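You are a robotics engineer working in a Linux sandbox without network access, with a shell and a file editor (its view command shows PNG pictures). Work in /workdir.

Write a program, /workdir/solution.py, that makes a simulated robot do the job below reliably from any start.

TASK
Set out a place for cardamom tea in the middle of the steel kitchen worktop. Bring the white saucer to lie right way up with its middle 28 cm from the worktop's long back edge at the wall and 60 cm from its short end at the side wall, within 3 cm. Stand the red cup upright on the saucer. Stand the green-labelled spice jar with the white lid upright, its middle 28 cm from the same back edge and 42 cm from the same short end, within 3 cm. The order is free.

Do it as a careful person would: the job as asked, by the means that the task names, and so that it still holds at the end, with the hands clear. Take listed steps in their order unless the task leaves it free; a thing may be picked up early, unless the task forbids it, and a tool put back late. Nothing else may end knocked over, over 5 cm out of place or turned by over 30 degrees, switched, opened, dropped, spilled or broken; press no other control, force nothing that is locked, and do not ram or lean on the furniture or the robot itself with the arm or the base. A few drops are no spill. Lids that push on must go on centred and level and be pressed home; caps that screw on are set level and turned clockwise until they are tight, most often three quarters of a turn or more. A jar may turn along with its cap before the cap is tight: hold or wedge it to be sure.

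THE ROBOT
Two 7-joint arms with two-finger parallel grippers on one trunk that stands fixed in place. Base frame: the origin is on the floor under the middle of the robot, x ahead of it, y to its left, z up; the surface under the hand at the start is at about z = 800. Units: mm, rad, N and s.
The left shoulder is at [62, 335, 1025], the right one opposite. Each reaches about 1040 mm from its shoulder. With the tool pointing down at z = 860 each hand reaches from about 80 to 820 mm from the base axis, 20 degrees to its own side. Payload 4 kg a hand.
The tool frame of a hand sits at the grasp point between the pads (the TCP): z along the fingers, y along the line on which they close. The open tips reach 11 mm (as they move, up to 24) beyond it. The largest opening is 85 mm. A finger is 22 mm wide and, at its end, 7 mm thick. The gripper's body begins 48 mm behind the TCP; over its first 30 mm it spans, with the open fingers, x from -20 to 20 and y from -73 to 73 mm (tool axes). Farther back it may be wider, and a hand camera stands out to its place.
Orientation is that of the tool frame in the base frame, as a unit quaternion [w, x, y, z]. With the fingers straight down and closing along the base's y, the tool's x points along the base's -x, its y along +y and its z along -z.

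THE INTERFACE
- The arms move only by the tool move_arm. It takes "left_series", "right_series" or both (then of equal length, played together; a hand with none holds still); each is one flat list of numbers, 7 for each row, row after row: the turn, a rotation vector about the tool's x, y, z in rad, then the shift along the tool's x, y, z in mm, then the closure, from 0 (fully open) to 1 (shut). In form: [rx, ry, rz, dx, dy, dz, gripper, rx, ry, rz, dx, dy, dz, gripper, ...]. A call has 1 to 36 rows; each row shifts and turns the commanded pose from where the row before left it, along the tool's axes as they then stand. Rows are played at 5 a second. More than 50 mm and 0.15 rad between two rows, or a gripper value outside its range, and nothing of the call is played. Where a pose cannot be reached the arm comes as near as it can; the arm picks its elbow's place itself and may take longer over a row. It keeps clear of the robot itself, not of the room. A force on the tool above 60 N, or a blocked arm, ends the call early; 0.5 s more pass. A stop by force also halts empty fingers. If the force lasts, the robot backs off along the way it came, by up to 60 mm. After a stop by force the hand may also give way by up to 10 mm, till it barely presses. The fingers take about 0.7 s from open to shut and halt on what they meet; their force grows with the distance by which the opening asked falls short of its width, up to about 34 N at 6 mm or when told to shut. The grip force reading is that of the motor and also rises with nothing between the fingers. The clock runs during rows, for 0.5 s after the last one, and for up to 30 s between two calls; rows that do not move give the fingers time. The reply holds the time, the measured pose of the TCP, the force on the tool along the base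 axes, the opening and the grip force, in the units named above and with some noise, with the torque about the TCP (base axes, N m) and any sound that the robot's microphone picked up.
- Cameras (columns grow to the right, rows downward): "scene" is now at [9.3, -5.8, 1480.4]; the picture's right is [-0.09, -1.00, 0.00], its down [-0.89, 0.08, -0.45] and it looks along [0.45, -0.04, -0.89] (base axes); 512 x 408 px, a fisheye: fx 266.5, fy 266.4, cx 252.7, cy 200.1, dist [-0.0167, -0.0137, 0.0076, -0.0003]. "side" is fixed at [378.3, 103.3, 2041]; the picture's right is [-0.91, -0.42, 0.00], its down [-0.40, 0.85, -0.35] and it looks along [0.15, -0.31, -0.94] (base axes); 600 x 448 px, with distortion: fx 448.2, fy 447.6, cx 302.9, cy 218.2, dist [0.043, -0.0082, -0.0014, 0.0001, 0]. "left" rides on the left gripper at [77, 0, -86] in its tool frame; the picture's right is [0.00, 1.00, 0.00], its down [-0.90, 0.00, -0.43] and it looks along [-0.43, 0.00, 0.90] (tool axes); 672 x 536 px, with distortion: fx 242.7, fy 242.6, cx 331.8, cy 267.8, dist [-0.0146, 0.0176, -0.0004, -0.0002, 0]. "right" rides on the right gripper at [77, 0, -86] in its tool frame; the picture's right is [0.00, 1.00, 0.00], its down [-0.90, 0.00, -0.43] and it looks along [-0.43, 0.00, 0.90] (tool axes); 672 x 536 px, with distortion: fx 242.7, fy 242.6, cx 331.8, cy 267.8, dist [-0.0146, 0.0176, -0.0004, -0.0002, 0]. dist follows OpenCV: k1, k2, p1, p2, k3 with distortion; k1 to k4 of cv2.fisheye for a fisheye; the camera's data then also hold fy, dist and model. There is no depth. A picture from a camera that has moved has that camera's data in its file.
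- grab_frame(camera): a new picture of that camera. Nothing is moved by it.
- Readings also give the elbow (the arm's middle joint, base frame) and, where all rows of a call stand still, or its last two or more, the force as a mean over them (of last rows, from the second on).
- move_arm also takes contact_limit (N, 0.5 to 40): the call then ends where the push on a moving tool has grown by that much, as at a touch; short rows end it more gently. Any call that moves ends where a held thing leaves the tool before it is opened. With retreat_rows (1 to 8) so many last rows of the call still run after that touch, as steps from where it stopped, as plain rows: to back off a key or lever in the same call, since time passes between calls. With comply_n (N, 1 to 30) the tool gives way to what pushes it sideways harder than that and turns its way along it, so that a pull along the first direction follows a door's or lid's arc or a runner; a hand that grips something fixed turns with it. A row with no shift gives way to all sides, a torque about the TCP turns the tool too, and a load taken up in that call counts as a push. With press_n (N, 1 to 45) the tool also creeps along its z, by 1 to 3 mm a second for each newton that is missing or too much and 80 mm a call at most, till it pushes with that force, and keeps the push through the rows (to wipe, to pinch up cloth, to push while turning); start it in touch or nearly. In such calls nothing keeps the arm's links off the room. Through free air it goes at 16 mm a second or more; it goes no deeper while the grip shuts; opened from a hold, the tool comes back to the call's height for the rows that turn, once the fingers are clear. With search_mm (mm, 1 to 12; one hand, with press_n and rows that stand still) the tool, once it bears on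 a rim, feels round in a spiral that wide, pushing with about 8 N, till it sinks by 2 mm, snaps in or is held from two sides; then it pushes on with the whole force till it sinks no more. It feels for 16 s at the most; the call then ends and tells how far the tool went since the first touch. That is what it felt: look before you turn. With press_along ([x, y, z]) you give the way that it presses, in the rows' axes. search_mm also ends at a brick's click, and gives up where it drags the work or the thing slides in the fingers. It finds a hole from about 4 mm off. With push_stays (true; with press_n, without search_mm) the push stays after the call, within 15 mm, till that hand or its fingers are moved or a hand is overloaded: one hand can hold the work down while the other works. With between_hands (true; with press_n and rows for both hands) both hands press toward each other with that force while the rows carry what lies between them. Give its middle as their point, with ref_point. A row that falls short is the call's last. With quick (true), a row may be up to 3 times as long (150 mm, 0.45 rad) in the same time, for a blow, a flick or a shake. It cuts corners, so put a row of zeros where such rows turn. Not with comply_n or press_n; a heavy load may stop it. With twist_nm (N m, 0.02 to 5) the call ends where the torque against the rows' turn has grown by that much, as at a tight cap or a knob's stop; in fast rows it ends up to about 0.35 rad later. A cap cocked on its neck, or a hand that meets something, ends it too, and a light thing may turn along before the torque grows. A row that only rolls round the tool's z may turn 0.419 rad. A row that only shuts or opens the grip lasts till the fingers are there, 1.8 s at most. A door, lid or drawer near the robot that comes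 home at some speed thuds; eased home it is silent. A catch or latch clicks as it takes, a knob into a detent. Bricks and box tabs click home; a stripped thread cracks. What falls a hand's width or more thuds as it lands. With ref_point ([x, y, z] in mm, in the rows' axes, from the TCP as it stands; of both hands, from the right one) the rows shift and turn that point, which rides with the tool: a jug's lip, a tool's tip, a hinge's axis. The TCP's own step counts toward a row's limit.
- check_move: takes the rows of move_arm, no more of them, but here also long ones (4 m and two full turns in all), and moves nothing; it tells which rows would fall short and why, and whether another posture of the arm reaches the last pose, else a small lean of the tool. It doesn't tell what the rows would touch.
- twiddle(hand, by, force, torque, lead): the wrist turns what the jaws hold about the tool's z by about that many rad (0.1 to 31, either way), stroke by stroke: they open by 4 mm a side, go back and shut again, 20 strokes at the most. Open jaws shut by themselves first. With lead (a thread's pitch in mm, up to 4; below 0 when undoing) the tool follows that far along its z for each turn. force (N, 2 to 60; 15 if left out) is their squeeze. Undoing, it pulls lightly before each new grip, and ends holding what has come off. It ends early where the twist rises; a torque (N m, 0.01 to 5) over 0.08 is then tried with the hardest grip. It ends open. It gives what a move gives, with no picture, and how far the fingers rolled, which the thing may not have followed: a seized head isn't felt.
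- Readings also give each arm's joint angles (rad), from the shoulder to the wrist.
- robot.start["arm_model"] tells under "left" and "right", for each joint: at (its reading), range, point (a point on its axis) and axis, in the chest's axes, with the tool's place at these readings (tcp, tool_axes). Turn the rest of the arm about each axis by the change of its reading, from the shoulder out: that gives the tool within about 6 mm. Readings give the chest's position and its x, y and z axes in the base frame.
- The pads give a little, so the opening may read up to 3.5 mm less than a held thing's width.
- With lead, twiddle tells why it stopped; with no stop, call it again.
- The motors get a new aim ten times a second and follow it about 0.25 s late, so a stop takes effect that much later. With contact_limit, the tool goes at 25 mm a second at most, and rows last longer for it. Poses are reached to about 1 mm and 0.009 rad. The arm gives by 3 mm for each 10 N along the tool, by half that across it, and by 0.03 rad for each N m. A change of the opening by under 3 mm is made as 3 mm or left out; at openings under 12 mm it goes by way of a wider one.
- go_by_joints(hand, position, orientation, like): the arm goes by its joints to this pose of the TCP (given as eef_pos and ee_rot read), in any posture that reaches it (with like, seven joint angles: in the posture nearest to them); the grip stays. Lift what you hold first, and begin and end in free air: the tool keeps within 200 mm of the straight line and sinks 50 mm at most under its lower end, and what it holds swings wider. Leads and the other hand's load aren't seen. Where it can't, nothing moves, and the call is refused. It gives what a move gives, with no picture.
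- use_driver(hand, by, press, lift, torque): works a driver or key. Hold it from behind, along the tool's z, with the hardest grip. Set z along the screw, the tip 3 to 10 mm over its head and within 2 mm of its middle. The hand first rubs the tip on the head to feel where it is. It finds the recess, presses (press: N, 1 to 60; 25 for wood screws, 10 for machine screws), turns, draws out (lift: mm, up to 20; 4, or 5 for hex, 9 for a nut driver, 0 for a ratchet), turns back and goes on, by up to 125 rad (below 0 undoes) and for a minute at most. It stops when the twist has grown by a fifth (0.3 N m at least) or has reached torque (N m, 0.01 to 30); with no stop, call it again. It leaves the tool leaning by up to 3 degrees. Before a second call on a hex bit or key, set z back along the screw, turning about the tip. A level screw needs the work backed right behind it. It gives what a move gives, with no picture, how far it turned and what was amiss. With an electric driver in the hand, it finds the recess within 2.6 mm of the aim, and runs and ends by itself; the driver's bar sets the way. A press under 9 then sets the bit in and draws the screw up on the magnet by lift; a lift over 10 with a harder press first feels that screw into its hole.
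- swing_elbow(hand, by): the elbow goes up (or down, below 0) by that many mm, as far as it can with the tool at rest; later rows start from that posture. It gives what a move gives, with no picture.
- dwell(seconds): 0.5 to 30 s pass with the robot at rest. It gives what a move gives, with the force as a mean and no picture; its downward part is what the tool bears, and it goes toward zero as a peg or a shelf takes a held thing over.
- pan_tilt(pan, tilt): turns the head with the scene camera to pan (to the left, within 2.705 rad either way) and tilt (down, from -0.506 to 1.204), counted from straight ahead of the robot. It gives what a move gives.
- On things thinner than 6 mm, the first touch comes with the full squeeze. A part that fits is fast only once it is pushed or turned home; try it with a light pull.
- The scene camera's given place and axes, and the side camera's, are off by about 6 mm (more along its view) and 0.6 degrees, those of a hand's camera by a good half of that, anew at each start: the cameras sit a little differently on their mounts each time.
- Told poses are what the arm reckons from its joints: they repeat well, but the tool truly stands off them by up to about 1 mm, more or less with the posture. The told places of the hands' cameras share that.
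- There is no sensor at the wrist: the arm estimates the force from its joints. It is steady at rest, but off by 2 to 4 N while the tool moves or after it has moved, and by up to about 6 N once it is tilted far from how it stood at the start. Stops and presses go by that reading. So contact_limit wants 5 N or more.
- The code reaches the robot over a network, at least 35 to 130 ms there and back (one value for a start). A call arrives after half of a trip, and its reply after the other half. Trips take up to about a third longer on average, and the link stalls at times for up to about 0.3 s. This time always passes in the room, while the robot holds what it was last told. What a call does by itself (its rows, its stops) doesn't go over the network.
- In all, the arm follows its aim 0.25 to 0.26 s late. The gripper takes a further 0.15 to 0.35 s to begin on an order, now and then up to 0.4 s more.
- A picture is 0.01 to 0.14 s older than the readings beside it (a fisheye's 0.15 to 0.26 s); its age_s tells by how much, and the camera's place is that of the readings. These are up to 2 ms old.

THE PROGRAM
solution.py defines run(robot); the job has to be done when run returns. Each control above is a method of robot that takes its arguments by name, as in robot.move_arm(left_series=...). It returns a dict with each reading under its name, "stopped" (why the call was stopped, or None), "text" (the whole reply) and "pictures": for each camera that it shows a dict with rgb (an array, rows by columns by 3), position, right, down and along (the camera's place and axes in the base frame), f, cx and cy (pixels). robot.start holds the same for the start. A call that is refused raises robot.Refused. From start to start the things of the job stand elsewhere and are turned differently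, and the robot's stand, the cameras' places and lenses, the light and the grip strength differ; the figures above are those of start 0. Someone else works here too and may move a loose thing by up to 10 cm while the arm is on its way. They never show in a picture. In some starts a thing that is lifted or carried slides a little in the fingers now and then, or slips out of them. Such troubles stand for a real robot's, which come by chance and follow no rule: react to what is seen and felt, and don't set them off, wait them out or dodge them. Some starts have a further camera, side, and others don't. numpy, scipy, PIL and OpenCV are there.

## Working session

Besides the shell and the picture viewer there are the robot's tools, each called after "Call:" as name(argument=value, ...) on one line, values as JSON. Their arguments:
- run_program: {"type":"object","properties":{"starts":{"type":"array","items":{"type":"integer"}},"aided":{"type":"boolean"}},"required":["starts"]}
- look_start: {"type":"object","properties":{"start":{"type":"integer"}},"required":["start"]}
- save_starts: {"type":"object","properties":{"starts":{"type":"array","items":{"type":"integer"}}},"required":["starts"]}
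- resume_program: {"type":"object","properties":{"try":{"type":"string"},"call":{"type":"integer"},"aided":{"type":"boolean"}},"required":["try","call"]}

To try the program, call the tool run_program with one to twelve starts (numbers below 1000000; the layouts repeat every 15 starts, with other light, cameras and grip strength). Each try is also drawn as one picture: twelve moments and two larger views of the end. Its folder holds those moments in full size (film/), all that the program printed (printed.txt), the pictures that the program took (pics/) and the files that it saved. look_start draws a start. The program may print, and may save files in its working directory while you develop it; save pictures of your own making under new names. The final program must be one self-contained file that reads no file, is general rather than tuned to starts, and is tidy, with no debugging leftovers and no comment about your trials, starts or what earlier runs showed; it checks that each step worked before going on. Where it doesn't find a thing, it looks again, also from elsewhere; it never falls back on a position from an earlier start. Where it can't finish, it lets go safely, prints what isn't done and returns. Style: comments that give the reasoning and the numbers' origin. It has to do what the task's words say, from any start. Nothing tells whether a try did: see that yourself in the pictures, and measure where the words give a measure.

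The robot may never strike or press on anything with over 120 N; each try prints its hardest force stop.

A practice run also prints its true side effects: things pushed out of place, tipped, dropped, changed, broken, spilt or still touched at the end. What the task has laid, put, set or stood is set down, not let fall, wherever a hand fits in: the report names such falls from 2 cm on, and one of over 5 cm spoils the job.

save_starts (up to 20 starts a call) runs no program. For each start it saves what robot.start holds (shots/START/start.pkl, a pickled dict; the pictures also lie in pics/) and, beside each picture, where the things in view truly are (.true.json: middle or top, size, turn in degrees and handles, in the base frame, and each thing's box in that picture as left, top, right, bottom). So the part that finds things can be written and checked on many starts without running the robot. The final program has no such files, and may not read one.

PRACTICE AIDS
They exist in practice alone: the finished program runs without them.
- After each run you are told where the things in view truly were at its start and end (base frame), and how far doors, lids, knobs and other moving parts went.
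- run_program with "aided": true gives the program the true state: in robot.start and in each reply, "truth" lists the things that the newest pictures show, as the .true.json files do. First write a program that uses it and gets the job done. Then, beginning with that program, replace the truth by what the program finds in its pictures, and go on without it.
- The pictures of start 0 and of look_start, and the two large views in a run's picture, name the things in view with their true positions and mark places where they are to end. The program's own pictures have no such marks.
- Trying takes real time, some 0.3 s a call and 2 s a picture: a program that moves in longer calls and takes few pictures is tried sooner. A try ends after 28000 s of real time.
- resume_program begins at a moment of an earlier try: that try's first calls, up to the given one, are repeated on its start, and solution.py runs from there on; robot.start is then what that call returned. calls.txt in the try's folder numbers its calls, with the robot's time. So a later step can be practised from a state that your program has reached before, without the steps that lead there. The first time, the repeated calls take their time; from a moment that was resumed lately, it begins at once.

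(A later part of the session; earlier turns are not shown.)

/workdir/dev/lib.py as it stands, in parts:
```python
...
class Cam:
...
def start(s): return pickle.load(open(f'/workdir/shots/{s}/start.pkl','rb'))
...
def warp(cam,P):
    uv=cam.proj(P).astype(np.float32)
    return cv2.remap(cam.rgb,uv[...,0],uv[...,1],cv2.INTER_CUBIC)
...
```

View /workdir/pics/o.png

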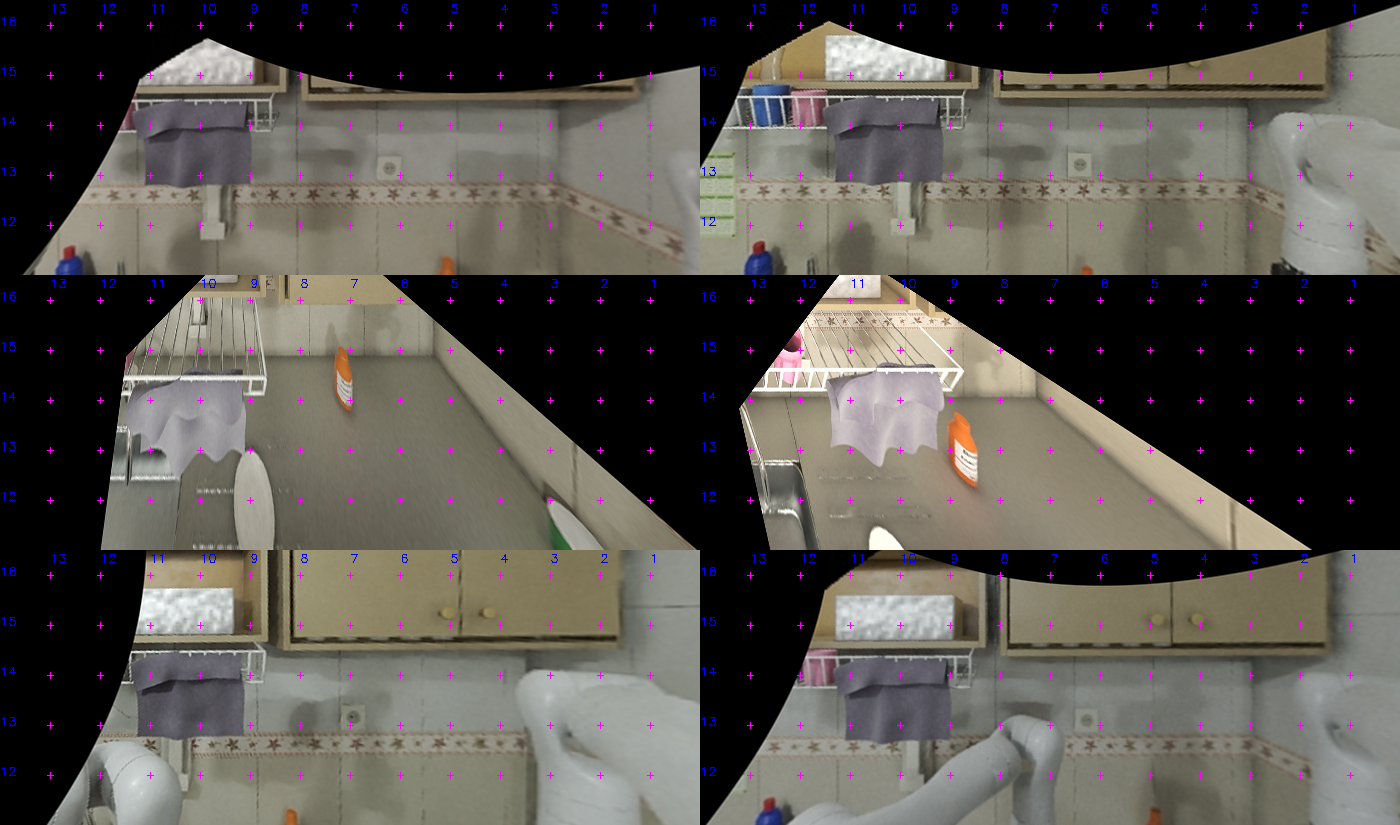

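```bash
cd /workdir/dev; cat > xbase.py <<'E'
import numpy as np, cv2, pickle, time
from scipy.spatial.transform import Rotation as Rot
class Chain:
    def __init__(s,start,side):
        m=start['arm_model'][side]; A=np.array(start['chest axes'],float); o=np.array(start['chest position'])
        s.at=np.array(m['at']); s.lo,s.hi=np.array(m['range']).T
        s.pts=np.array(m['point']+[m['tcp']])@A+o
        s.ax=np.array(m['axis'])@A; s.ax/=np.linalg.norm(s.ax,axis=1,keepdims=True)
        s.R0=Rot.from_matrix((np.array(m['tool_axes'])@A).T).as_matrix()
        s.K=np.array([np.cross(np.eye(3),a) for a in s.ax]); s.K2=s.K@s.K
    def fk(s,q):
        q=np.atleast_2d(q); n=len(q); d=q-s.at
        R=np.broadcast_to(np.eye(3),(n,3,3)); P=np.empty((n,8,3)); X=np.empty((n,7,3)); P[:,0]=s.pts[0]
        for j in range(7):
            X[:,j]=R@s.ax[j]
            R=R@(np.eye(3)+np.sin(d[:,j,None,None])*s.K[j]+(1-np.cos(d[:,j,None,None]))*s.K2[j])
            P[:,j+1]=P[:,j]+R@(s.pts[j+1]-s.pts[j])
        return P,X,R@s.R0
    def ik(s,p,R,q,it=60):
        q=np.atleast_2d(q).copy()
        for _ in range(it):
            P,X,Rq=s.fk(q)
            e=np.c_[(p-P[:,7])/300,Rot.from_matrix(R@Rq.transpose(0,2,1)).as_rotvec()]
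            J=np.concatenate([np.cross(X,P[:,7:]-P[:,:7])/300,X],2).transpose(0,2,1)
            dq=(J.transpose(0,2,1)@np.linalg.solve(J@J.transpose(0,2,1)+2e-3*np.eye(6),e[...,None]))[...,0]
            dq*=np.minimum(1,.4/(np.abs(dq).max(1,keepdims=True)+1e-9))
            q=np.clip(q+dq,s.lo+.03,s.hi-.03)
        return q,np.linalg.norm(e,axis=1)*300
def ori(az,tilt,roll=0):
    "fingers lean toward az (deg) by tilt; roll 0: camera on top/far side"
    return Rot.from_euler('ZYZ',[az,180-tilt,180+roll],degrees=True).as_matrix()
class H:
    def __init__(s,robot,side):
        s.r=robot;s.side=side;s.last=robot.start;s.ch=Chain(robot.start,side);s.g=0;s.log=[];s.pics=[]
    def get(s,k): return np.array(s.last[f'{s.side}_{k}'])
    @property
    def p(s): return s.get('eef_pos')
    @property
    def R(s): return Rot.from_quat(s.get('ee_rot'),scalar_first=True).as_matrix()
    @property
    def q(s): return s.get('joint angles')
    def note(s,r,tag):
        s.last=r; s.log.append((tag,s.p,s.R,s.q))
        print(tag,'t',r['time_s'],'p',s.p,'F',s.get('contact_force'),'w',s.get('grip_width'),s.get('grasp_force'),'q',s.q.round(2),'el',s.get('elbow').round(),r['stopped'],list(r.get('pictures',{})))
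    def move(s,p,R=None,g=None,step=45,**kw):
        R=s.R if R is None else R
        if g is not None: s.g=g
        p=np.array(p,float); rv=Rot.from_matrix(s.R.T@R).as_rotvec()
        n=int(max(np.linalg.norm(p-s.p)/step,np.linalg.norm(rv)/.13))+1
        rows=[];Rc=s.R
        for i in range(n):
            rows+=[*rv/n,*Rc.T@(p-s.p)/n,s.g]; Rc=Rc@Rot.from_rotvec(rv/n).as_matrix()
        s.note(s.r.move_arm(**{s.side+'_series':[float(x) for x in rows]},**kw),'move')
        print('     err',(s.p-p).round(1),np.degrees(Rot.from_matrix(s.R.T@R).magnitude()).round(2))
    def joints(s,p,R,like=None):
        if like is None:
            rng=np.random.default_rng(0); Q,e=s.ch.ik(np.array(p),R,np.clip(s.q+rng.normal(0,1,(200,7)),s.ch.lo,s.ch.hi))
            P=s.ch.fk(Q)[0]; c=(e>2)*1e3+np.linalg.norm((Q-s.q)[:,:6],axis=1)-P[:,3,2]/100+3*(np.abs(Q).max(1)>2.8); like=Q[c.argmin()]
        print('like',like.round(2))
        try: s.note(s.r.go_by_joints(hand=s.side,position=[float(x) for x in p],orientation=Rot.from_matrix(R).as_quat(scalar_first=True).tolist(),like=like.tolist()),'joints')
        except s.r.Refused as e: print('refused',e)
    def pic(s,cam=None):
        r=s.r.grab_frame(camera=cam or s.side); s.pics.append(r); return r
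E
cat xbase.py - > ../solution.py <<'E'
def run(robot):
    h=H(robot,'right')
    h.joints([560,-300,1000],ori(10,25)); print(h.last['text'])
    r=h.pic(); print(r.keys()); print(r['text'][:300]); h.pic('side')
    h.move([650,-200,830],ori(20,25),g=0.75); print(h.last['text'][-400:])
    h.move([650,-200,800],step=3,contact_limit=6)
    h.note(robot.dwell(seconds=.5),'dwell')
    h.move([650,-200,900])
    h.move([720,-10,900],ori(25,30)); h.pic()
    h.move([772,16,845])
    h.move([772,16,810],step=3,contact_limit=6); h.pic(); h.pic('side')
    h.note(robot.dwell(seconds=.5),'dwell')
    z=h.p[2]-1
    h.move([745,-110,z],step=12); h.pic()
    h.move([714,-253,z],step=12); h.pic()
    h.move([680,-260,920]); h.pic()
    print(robot.check_move(right_series=[0,0,0,300,0,100,0, 0,0,0,300,0,100,0]))
    h.move([600,-500,1000],ori(-20,30),g=0); h.pic()
    h.move([650,-650,1000],ori(-60,30)); h.pic()
    h.move([650,-300,1000],ori(0,70)); h.pic(); h.pic('side')
    h.move([560,-300,1000],ori(10,25))
    pickle.dump(h.log,open('log.pkl','wb'))
E
```

```text
(no output)
```

Call:
run_program(starts=[0], aided=true)

```text
start 0: the program ran to its end; ended at 43 s after 29 calls; force stops 0; side effects: none; picture: runs/002_start0/film.png
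truly, at the start (base frame, mm): saucer middle [778.0, 19.0, 808.0], turned -43.0 degrees; kitchen counter top [730.0, -300.0, 800.0], turned -90.0 degrees; cup middle [511.0, -551.0, 845.0], turned -91.0 degrees; cardamom jar middle [722.0, -802.0, 845.0], turned -64.0 degrees; cup middle [710.0, 440.0, 1429.0], turned -90.0 degrees; cup middle [705.0, 355.0, 1423.0], turned -90.0 degrees; cup middle [705.0, 530.0, 1426.0], turned -90.0 degrees
truly, at the end (base frame, mm): saucer middle [725.0, -234.0, 808.0], turned -40.0 degrees; kitchen counter top [730.0, -300.0, 800.0], turned -90.0 degrees; cup middle [511.0, -551.0, 845.0], turned -91.0 degrees; cardamom jar middle [722.0, -802.0, 845.0], turned -64.0 degrees; hand soap bottle middle [920.0, -368.0, 885.0], turned -90.0 degrees; cup middle [710.0, 440.0, 1429.0], turned -90.0 degrees; cup middle [705.0, 355.0, 1423.0], turned -90.0 degrees; cup middle [705.0, 530.0, 1426.0], turned -90.0 degrees
truly, parts that move: left pantry door turns from 0 (shut) to 105 (open) degrees: 0 at the start, 0 to 0 on the way, 0 at the end
1.  1. ] 0.11
move t 31.3 p [ 680.1 -260.8  917.9] F [ 1.1  1.6 -1.8] w 21.5 0.0 q [ 0.06  0.58  0.09  1.65 -0.56  0.5   0.88] el [ 290. -321. 1377.] None []
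     err [ 0.1 -0.8 -2.1] 0.11
{'stopped': None, 'text': 'right hand would fall short: row 1, 2 (row 1: joint 4 at its end (1 is at the shoulder); short by 70.0 mm and 0.0 rad; no clear posture reaches the last pose from here)', 'right hand would fall short': 'row 1, 2 (row 1: joint 4 at its end (1 is at the shoulder); short by 70.0 mm and 0.0 rad; no clear posture reaches the last pose from here)', 'truth': [{'name': 'saucer', 'centre': [725.0, -234.0, 808.0], 'size': [116.0, 113.0, 16.0], 'yaw': -40.0, 'tilt': 0, 'foot_top_z': [800.0, 816.0]}, {'name': 'kitchen counter', 'top': [730.0, -300.0, 800.0], 'size': [1000.0, 440.0], 'yaw': -90.0}, {'name': 'cup', 'centre': [511.0, -551.0, 845.0], 'size': [68.0, 66.0, 90.0], 'yaw': -91.0, 'tilt': 0, 'foot_top_z': [800.0, 890.0]}, {'name': 'cardamom jar', 'centre': [722.0, -802.0, 845.0], 'size': [72.0, 72.0, 90.0], 'yaw': -64.0, 'tilt': 0, 'foot_top_z': [800.0, 890.0]}, {'name': 'hand soap bottle', 'centre': [920.0, -368.0, 885.0], 'size': [52.0, 52.0, 170.0], 'yaw': -90.0, 'tilt': 0, 'foot_top_z': [800.0, 970.0]}, {'name': 'cup', 'centre': [710.0, 440.0, 1429.0], 'size': [68.0, 66.0, 82.0], 'yaw': -90.0, 'tilt': 0, 'foot_top_z': [1388.0, 1470.0]}, {'name': 'cup', 'centre': [705.0, 355.0, 1423.0], 'size': [68.0, 66.0, 70.0], 'yaw': -90.0, 'tilt': 0, 'foot_top_z': [1388.0, 1458.0]}, {'name': 'cup', 'centre': [705.0, 530.0, 1426.0], 'size': [68.0, 66.0, 76.0], 'yaw': -90.0, 'tilt': 0, 'foot_top_z': [1388.0, 1464.0]}, {'name': 'biscuits box', 'centre': [640.0, -445.0, 515.0], 'size': [110.0, 70.0, 150.0], 'yaw': -94.0, 'tilt': 0, 'foot_top_z': [440.0, 590.0]}], 'pictures': {}}
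move t 33.5 p [ 600.2 -500.3 1001. ] F [ 2.5  4.1 -1.7] w 84.7 0.1 q [ 0.14  0.36  0.59  1.77 -0.41  0.58  0.31] el [ 211. -315. 1417.] None []
     err [ 0.2 -0.3  1. ] 0.65
move t 36.1 p [ 649.2 -649.5 1000.6] F [-0.6  1.6 -2.4] w 84.7 0.0 q [ 0.13  0.75  0.94  1.28 -0.41  0.89 -0.35] el [ 350. -300. 1328.] None []
     err [-0.8  0.5  0.6] 0.67
move t 39.6 p [ 650.8 -301.3  999.3] F [ 0.9  2.  -2.4] w 84.7 0.1 q [ 0.26  0.47  0.22  2.32 -0.02 -0.85 -0.11] el [ 247. -287. 1399.] None []
     err [ 0.8 -1.3 -0.7] 0.5
move t 42.7 p [ 560.  -298.2 1000.4] F [ 2.1  1.4 -0.6] w 84.7 0.1 q [-0.3   0.26 -0.41  1.84  0.12  0.63  0.01] el [ 159. -367. 1432.] None []
     err [0.  1.8 0.4] 0.63
```

```bash
cd /workdir/runs/002_start0; ls . pics film; head -c 5000 printed.txt | cut -c1-260; cat > /workdir/dev/mont.py <<'E'
import sys
from PIL import Image, ImageDraw
cols=int(sys.argv[1]); w=int(sys.argv[2]); fs=sys.argv[3:]; h=int(w*.8)
M=Image.new('RGB',(cols*w,-(-len(fs)//cols)*h))
for i,f in enumerate(fs):
    im=Image.open(f).convert('RGB').resize((w,h),Image.LANCZOS); ImageDraw.Draw(im).text((2,2),f[-32:],fill=(255,255,0)); M.paste(im,(i%cols*w,i//cols*h))
M.save('/workdir/pics/o.png')
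E
python /workdir/dev/mont.py 3 560 pics/*.png
```

```text
.:
calls.txt
film
film.png
log.pkl
pics
printed.txt
solution.py

film:
00_0s.png
01_10s.png
02_10s.png
03_15s.png
04_22s.png
05_22s.png
06_29s.png
07_29s.png
08_36s.png
09_43s.png
10_43s.png
11_43s.png

pics:
000_left.json
000_left.png
000_right.json
000_right.png
000_scene.json
000_scene.png
000_side.json
000_side.png
003_right.json
003_right.png
004_side.json
004_side.png
011_right.json
011_right.png
015_right.json
015_right.png
016_side.json
016_side.png
019_right.json
019_right.png
022_right.json
022_right.png
024_right.json
024_right.png
027_right.json
027_right.png
030_right.json
030_right.png
032_right.json
032_right.png
033_side.json
033_side.png
like [ 0.54  0.26  0.66  1.87 -0.42  0.68  0.52]
joints t 9.6 p [ 559.2 -300.1  999.9] F [-0.2  1.4 -1.3] w 85.1 0.1 q [ 0.48  0.25  0.58  1.87 -0.38  0.67  0.49] el [ 158. -287. 1432.] None []
time_s: 9.6
left_eef_pos: [392.3, 438.5, 1119.2]
left_ee_rot: [0.0, 0.0, 1.0, 0.0]
left_contact_force: [0.2, 0.0, -0.3]
left_torque: [-0.15, 0.03, 0.11]
left_grip_width: 85.1
left_grasp_force: 0.0
left_joint angles: [0.476, 0.094, 0.895, 1.557, -0.073, 1.525, -2.721]
left_elbow: [103.2, 316.9, 1443.2]
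right_eef_pos: [559.2, -300.1, 999.9]
right_ee_rot: [-0.02, 0.972, 0.087, 0.216]
right_contact_force: [-0.2, 1.4, -1.3]
right_torque: [-0.28, -0.15, -0.01]
right_grip_width: 85.1
right_grasp_force: 0.1
right_joint angles: [0.476, 0.248, 0.576, 1.868, -0.384, 0.67, 0.49]
right_elbow: [158.1, -287.1, 1432.0]
chest position: [0.0, -0.1, 1024.7]
chest axes: [[1.0, 0.0, 0.0], [0.0, 1.0, 0.0], [0.0, 0.0, 1.0]]
head pan, tilt: [-0.089, 1.103]
dict_keys(['stopped', 'text', 'taken', 'truth', 'pictures'])
taken
move t 11.4 p [ 651.6 -200.   830.3] F [ 0.5  0.7 -1. ] w 21.5 0.1 q [ 0.35  0.7   0.26  1.74 -0.7   0.36  0.78] el [ 319. -242. 1345.] None []
     err [1.6 0.  0.3] 0.35
[0.5, 0.7, -1.0]
right_torque: [-0.27, -0.19, -0.1]
right_grip_width: 21.5
right_grasp_force: 0.1
right_joint angles: [0.349, 0.703, 0.26, 1.735, -0.702, 0.363, 0.777]
right_elbow: [318.9, -242.0, 1345.0]
right joints allow a turn about the tool's z of: [4.189, -3.84]
chest position: [0.0, -0.1, 1024.7]
chest axes: [[1.0, 0.0, 0.0], [0.0, 1.0, 0.0], [0.0, 0.0, 1.0]]
head pan, tilt: [-0.089, 1.103]
move t 12.8 p [ 651.1 -200.6  826.6] F [ 1.8  0.8 -1.5] w 21.5 0.1 q [ 0.34  0.71  0.24  1.74 -0.71  0.35  0.78] el [ 321. -245. 1344.] stopped in row 4 (right hand): the force on the tool changed by as much as was asked; the commanded pose now lies on the row
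     err [ 1.1 -0.6 26.6] 0.26
dwell t 13.9 p [ 651.2 -200.3  826.6] F [ 1.8  0.6 -1.5] w 21.5 0.0 q [ 0.34  0.71  0.24  1.74 -0.71  0.35  0.78] el [ 321. -244. 1344.] None []
move t 15.1 p [ 649.3 -200.1  899.9] F [ 2.9 -0.3 -2.7] w 21.5 0.1 q [ 0.43  0.59  0.38  1.68 -0.59  0.53  0.65] el [ 277. -237. 1373.] None []
     err [-0.7 -0.1 -0.1] 0.11
move t 17.5 p [720.2 -10.2 899.3] F [ 0.9  1.3 -1.8] w 21.5 0.0 q [ 0.68  0.83  0.45  1.28 -0.56  0.61  0.37] el [ 305. -138. 1308.] None []
     err [ 0.2 -0.2 -0.7] 0.12
move t 19.4 p [772.3  16.  846.1] F [ 0.7  0.  -1.5] w 21.5 0.0 q [ 0.64  1.02  0.44  1.04 -0.57  0.65  0.31] el [ 353. -121. 1242.] None []
     err [0.3 0.  1.1] 0.11
move t 21.8 p [772.3  16.2 830.2] F [ 1.3  0.2 -0.1] w 21.5 0.0 q [ 0.63  1.04  0.42  1.04 -0.57  0.62  0.32] el [ 358. -119. 1235.] stopped in row 9 (right hand): the force on the tool changed by as much as was asked; the commanded pose now lies on the row's 
     err [ 0.3  0.2 20.2] 0.11
dwell t 23.1 p [772.4  16.4 830.2] F [ 1.6  0.5 -0.7] w 21.5 0.1 q [ 0.63  1.04  0.42  1.04 -0.57  0.62  0.32] el [ 358. -119. 1235.] None []
move t 25.9 p [ 744.1 -111.3  830. ] F [0.  2.5 1. ] w 21.5 0.4 q [ 0.39  0.87  0.21  1.4  -0.6   0.42  0.64] el [ 361. -212. 1295.] None []
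     err [-0.9 -1.3  0.8] 0.16
move t 29.2 p [ 715.1 -252.   830.2] F [ 1.   3.2 -0.2] w 21.5 0.3 q [ 0.02  0.78 -0.    1.59 -0.64  0.34  0.98] el [ 356. -330. 1324.] None []
     err [1.1 1.  1. ] 0.11
move t 31.3 p [ 680.1 -260.8  917.9] F [ 1.1  1.6 -1.8] w 21.5 0.0 q [ 0.06  0.58  0.09  1.65 -0.56  0.5   0.88] el [ 290. -321. 1377.] None []
     err [ 0.1 -0.8 -2.1] 0.11
{'stopped': None, 'text': 'right hand would fall short: row 1, 2 (row 1: joint 4 at its end (1 is at the shoulder); short by 70.0 mm and 0.0 rad; no clear posture reaches the last pose from here)', 'right hand would fall short': 'row 1, 2 (row 1: joint 4 at it
```

View /workdir/pics/o.png

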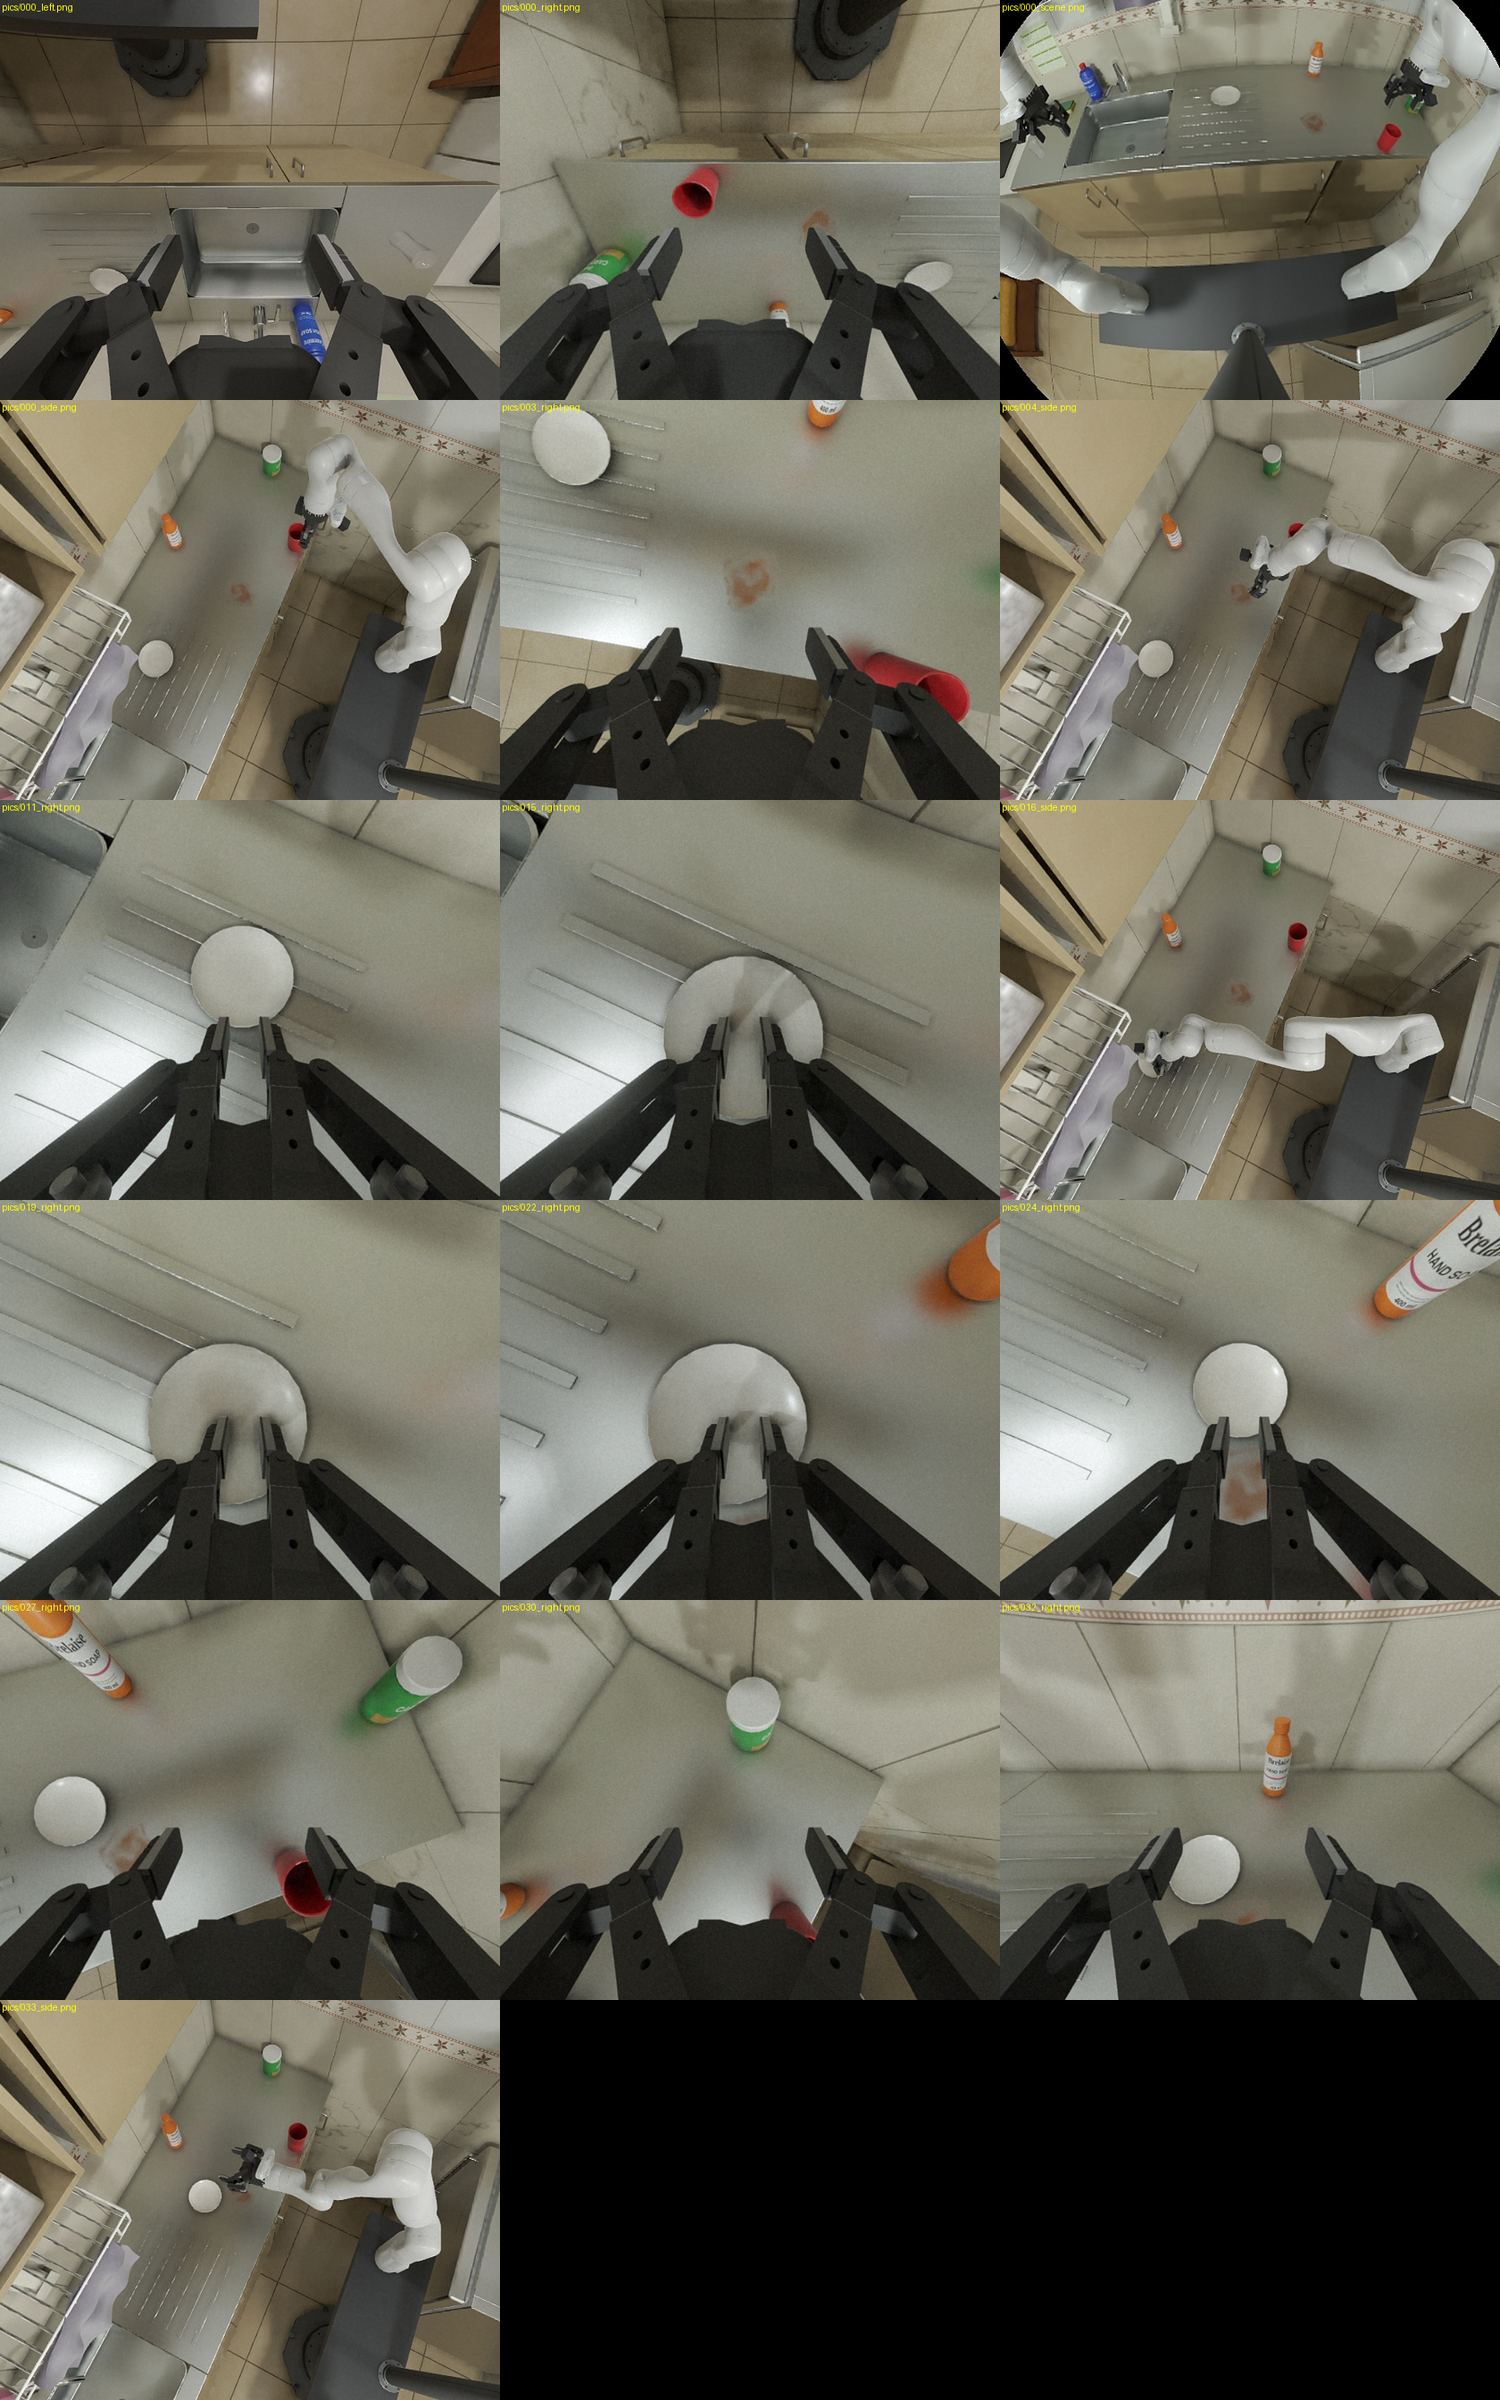

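```bash
cd /workdir/dev; grep -o "stopped in row 4.*" ../runs/002_start0/printed.txt; cat > t4.py <<'E'
from lib import *
from xbase import *
np.set_printoptions(suppress=True,linewidth=150)
ch=Chain(start(0),'right'); L=pickle.load(open('../runs/002_start0/log.pkl','rb'))
for a,b in zip(L,L[1:]):
    if np.linalg.norm(a[1]-b[1])<30: continue
    q=a[3]; rv=Rot.from_matrix(a[2].T@b[2]).as_rotvec()
    for t in np.linspace(0,1,15): q=ch.ik(a[1]+t*(b[1]-a[1]),a[2]@Rot.from_rotvec(rv*t).as_matrix(),q,4)[0]
    print((q[0]-b[3]).round(2),(ch.fk(q)[0][0,3]-ch.fk(b[3])[0][0,3]).round(),(ch.fk(b[3])[0][0,7]-b[1]).round(1))
print(ch.fk(np.zeros(7))[0].round(1),ch.fk(np.zeros(7))[1].round(2),ch.fk(np.zeros(7))[2].round(2))
ch=Chain(start(0),'left');print(ch.fk(np.zeros(7))[1].round(2).tolist(),ch.fk(np.zeros(7))[2].round(2).tolist())
for s in (1,2,5,6,7): print(start(s)['left_joint angles'],start(s)['right_joint angles'],start(s)['left_ee_rot'])
ims=[]
for s in range(12):
    st=start(s);side=['left','right'][s%2];cam=Cam(st['pictures'][side]);p=np.array(st[side+'_eef_pos']);R=Rot.from_quat(st[side+'_ee_rot'],scalar_first=True).as_matrix()
    print(s,(R.T@(cam.pos-p)).round(1),cam.f,cam.c,cam.rgb.shape)
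    Y,X=np.meshgrid(np.arange(-60,60,.25),np.arange(20,-20,-.25))
    im=warp(cam,p+np.stack([X,Y,X*0+11],-1)@R.T).copy()
    for y in (-42.5,42.5):
        for x in (11,-11): cv2.drawMarker(im,(int((y+60)*4),int((20-x)*4)),(255,0,255),0,8)
    ims.append(im)
Image.fromarray(np.vstack([np.hstack(ims[i:i+3]) for i in (0,3,6,9)])).save('/workdir/pics/o.png')
E
python t4.py
```

```text
stopped in row 4 (right hand): the force on the tool changed by as much as was asked; the commanded pose now lies on the row's line, as far along as the tool got []
[-0.01 -0.   -0.01  0.    0.02 -0.01 -0.01] [-0. -2.  0.] [-0.1  0.1 -0.4]
[ 0.    0.    0.01 -0.   -0.01  0.01  0.01] [-0.  1. -0.] [ 0.1  0.7 -0.3]
[ 0.  0.  0. -0. -0.  0.  0.] [-0.  1. -0.] [ 0.2 -0.4 -0.2]
[ 0.   -0.    0.01  0.   -0.01  0.    0.01] [-1.  1.  0.] [-0.2  0.1 -0.9]
[ 0.01  0.    0.02  0.   -0.02  0.01  0.02] [-1.  3. -0.] [0.2 0.  0.2]
[-0.    0.   -0.   -0.    0.01  0.   -0.01] [ 0. -0. -0.] [ 0.8 -0.4  0.5]
[ 0.01 -0.    0.01  0.   -0.01  0.    0.01] [-0.  2.  0.] [ 0.1  0.6 -0.3]
[-0.01 -0.   -0.01  0.    0.   -0.    0.  ] [-1. -1.  0.] [-0.   0.4 -0.1]
[-0.   -0.   -0.01  0.    0.01 -0.   -0.01] [-1. -1.  1.] [-0.  -0.8  0.1]
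[-0.04 -0.   -0.05 -0.   -0.02 -0.    0.03] [ 1. -7.  1.] [ 0.2 -0.3  0. ]
[-0.06  0.01 -0.08 -0.    0.05  0.   -0.04] [ 1. -8. -1.] [-0.1  0.8 -0.1]
[[[  60.  -330.1  896.3]
  [  60.  -335.5 1024.7]
  [  59.9 -341.8 1235.1]
  [  60.  -335.4 1445.5]
  [  60.  -329.  1653.9]
  [  60.  -328.8 1759.9]
  [  60.  -328.7 1927.3]
  [  59.9 -328.6 2069.4]]] [[[ 0.  0.  1.]
  [-0.  1.  0.]
  [ 0.  0. -1.]
  [-0.  1. -0.]
  [ 0. -0. -1.]
  [-0.  1.  0.]
  [ 0. -0. -1.]]] [[[-1.  0. -0.]
  [-0. -1.  0.]
  [-0.  0.  1.]]]
[[[0.0, 0.0, -1.0], [0.0, 1.0, 0.0], [0.0, -0.0, 1.0], [0.0, 1.0, 0.0], [0.0, 0.0, 1.0], [0.0, 1.0, -0.0], [0.0, -0.0, 1.0]]] [[[-1.0, -0.0, 0.0], [0.0, -1.0, -0.0], [0.0, -0.0, 1.0]]]
[0.595, 0.445, -0.419, 1.285, 0.176, 1.449, 2.143] [0.201, 0.356, 0.909, 1.358, -0.278, 1.562, -2.463] [0.0, 0.0, 1.0, 0.0]
[-1.007, 0.45, 0.38, 1.48, -0.171, 1.244, -1.735] [0.916, 0.435, 0.068, 1.237, -0.03, 1.47, 2.29] [0.0, 0.0, 1.0, 0.0]
[-1.197, 0.464, 0.543, 1.487, -0.246, 1.258, -1.372] [0.852, 0.375, 0.038, 1.152, -0.014, 1.614, 2.325] [0.001, 0.0, 1.0, 0.0]
[1.979, -0.497, 1.438, 1.532, 0.496, 1.667, 2.632] [0.33, 0.414, -0.38, 1.325, 0.15, 1.429, 2.44] [0.001, -0.001, 1.0, 0.0]
[0.552, 0.771, -0.257, 0.635, 0.18, 1.747, 2.436] [0.579, 0.356, 1.258, 1.415, -0.342, 1.611, -2.492] [0.0, 0.001, 1.0, -0.001]
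0 [ 75.7   0.  -85.7] [242.7 242.6] [331.8 267.8] (536, 672, 3)
1 [ 77.6   0.4 -86. ] [242.7 242.6] [331.8 267.8] (536, 672, 3)
2 [ 75.7  -0.2 -85.5] [242.7 242.6] [331.8 267.8] (536, 672, 3)
3 [ 77.7  -0.2 -86.3] [242.7 242.6] [331.8 267.8] (536, 672, 3)
4 [ 75.7   0.  -85.8] [242.7 242.6] [331.8 267.8] (536, 672, 3)
5 [ 77.6   0.1 -86.2] [242.7 242.6] [331.8 267.8] (536, 672, 3)
6 [ 75.4  -0.  -85.5] [242.7 242.6] [331.8 267.8] (536, 672, 3)
7 [ 77.8   0.2 -86.1] [242.7 242.6] [331.8 267.8] (536, 672, 3)
8 [ 75.7  -0.2 -85.4] [242.7 242.6] [331.8 267.8] (536, 672, 3)
9 [ 77.7  -0.3 -86.2] [242.7 242.6] [331.8 267.8] (536, 672, 3)
10 [ 75.8   0.2 -85.5] [242.7 242.6] [331.8 267.8] (536, 672, 3)
11 [ 77.5   0.  -86.2] [242.7 242.6] [331.8 267.8] (536, 672, 3)
```

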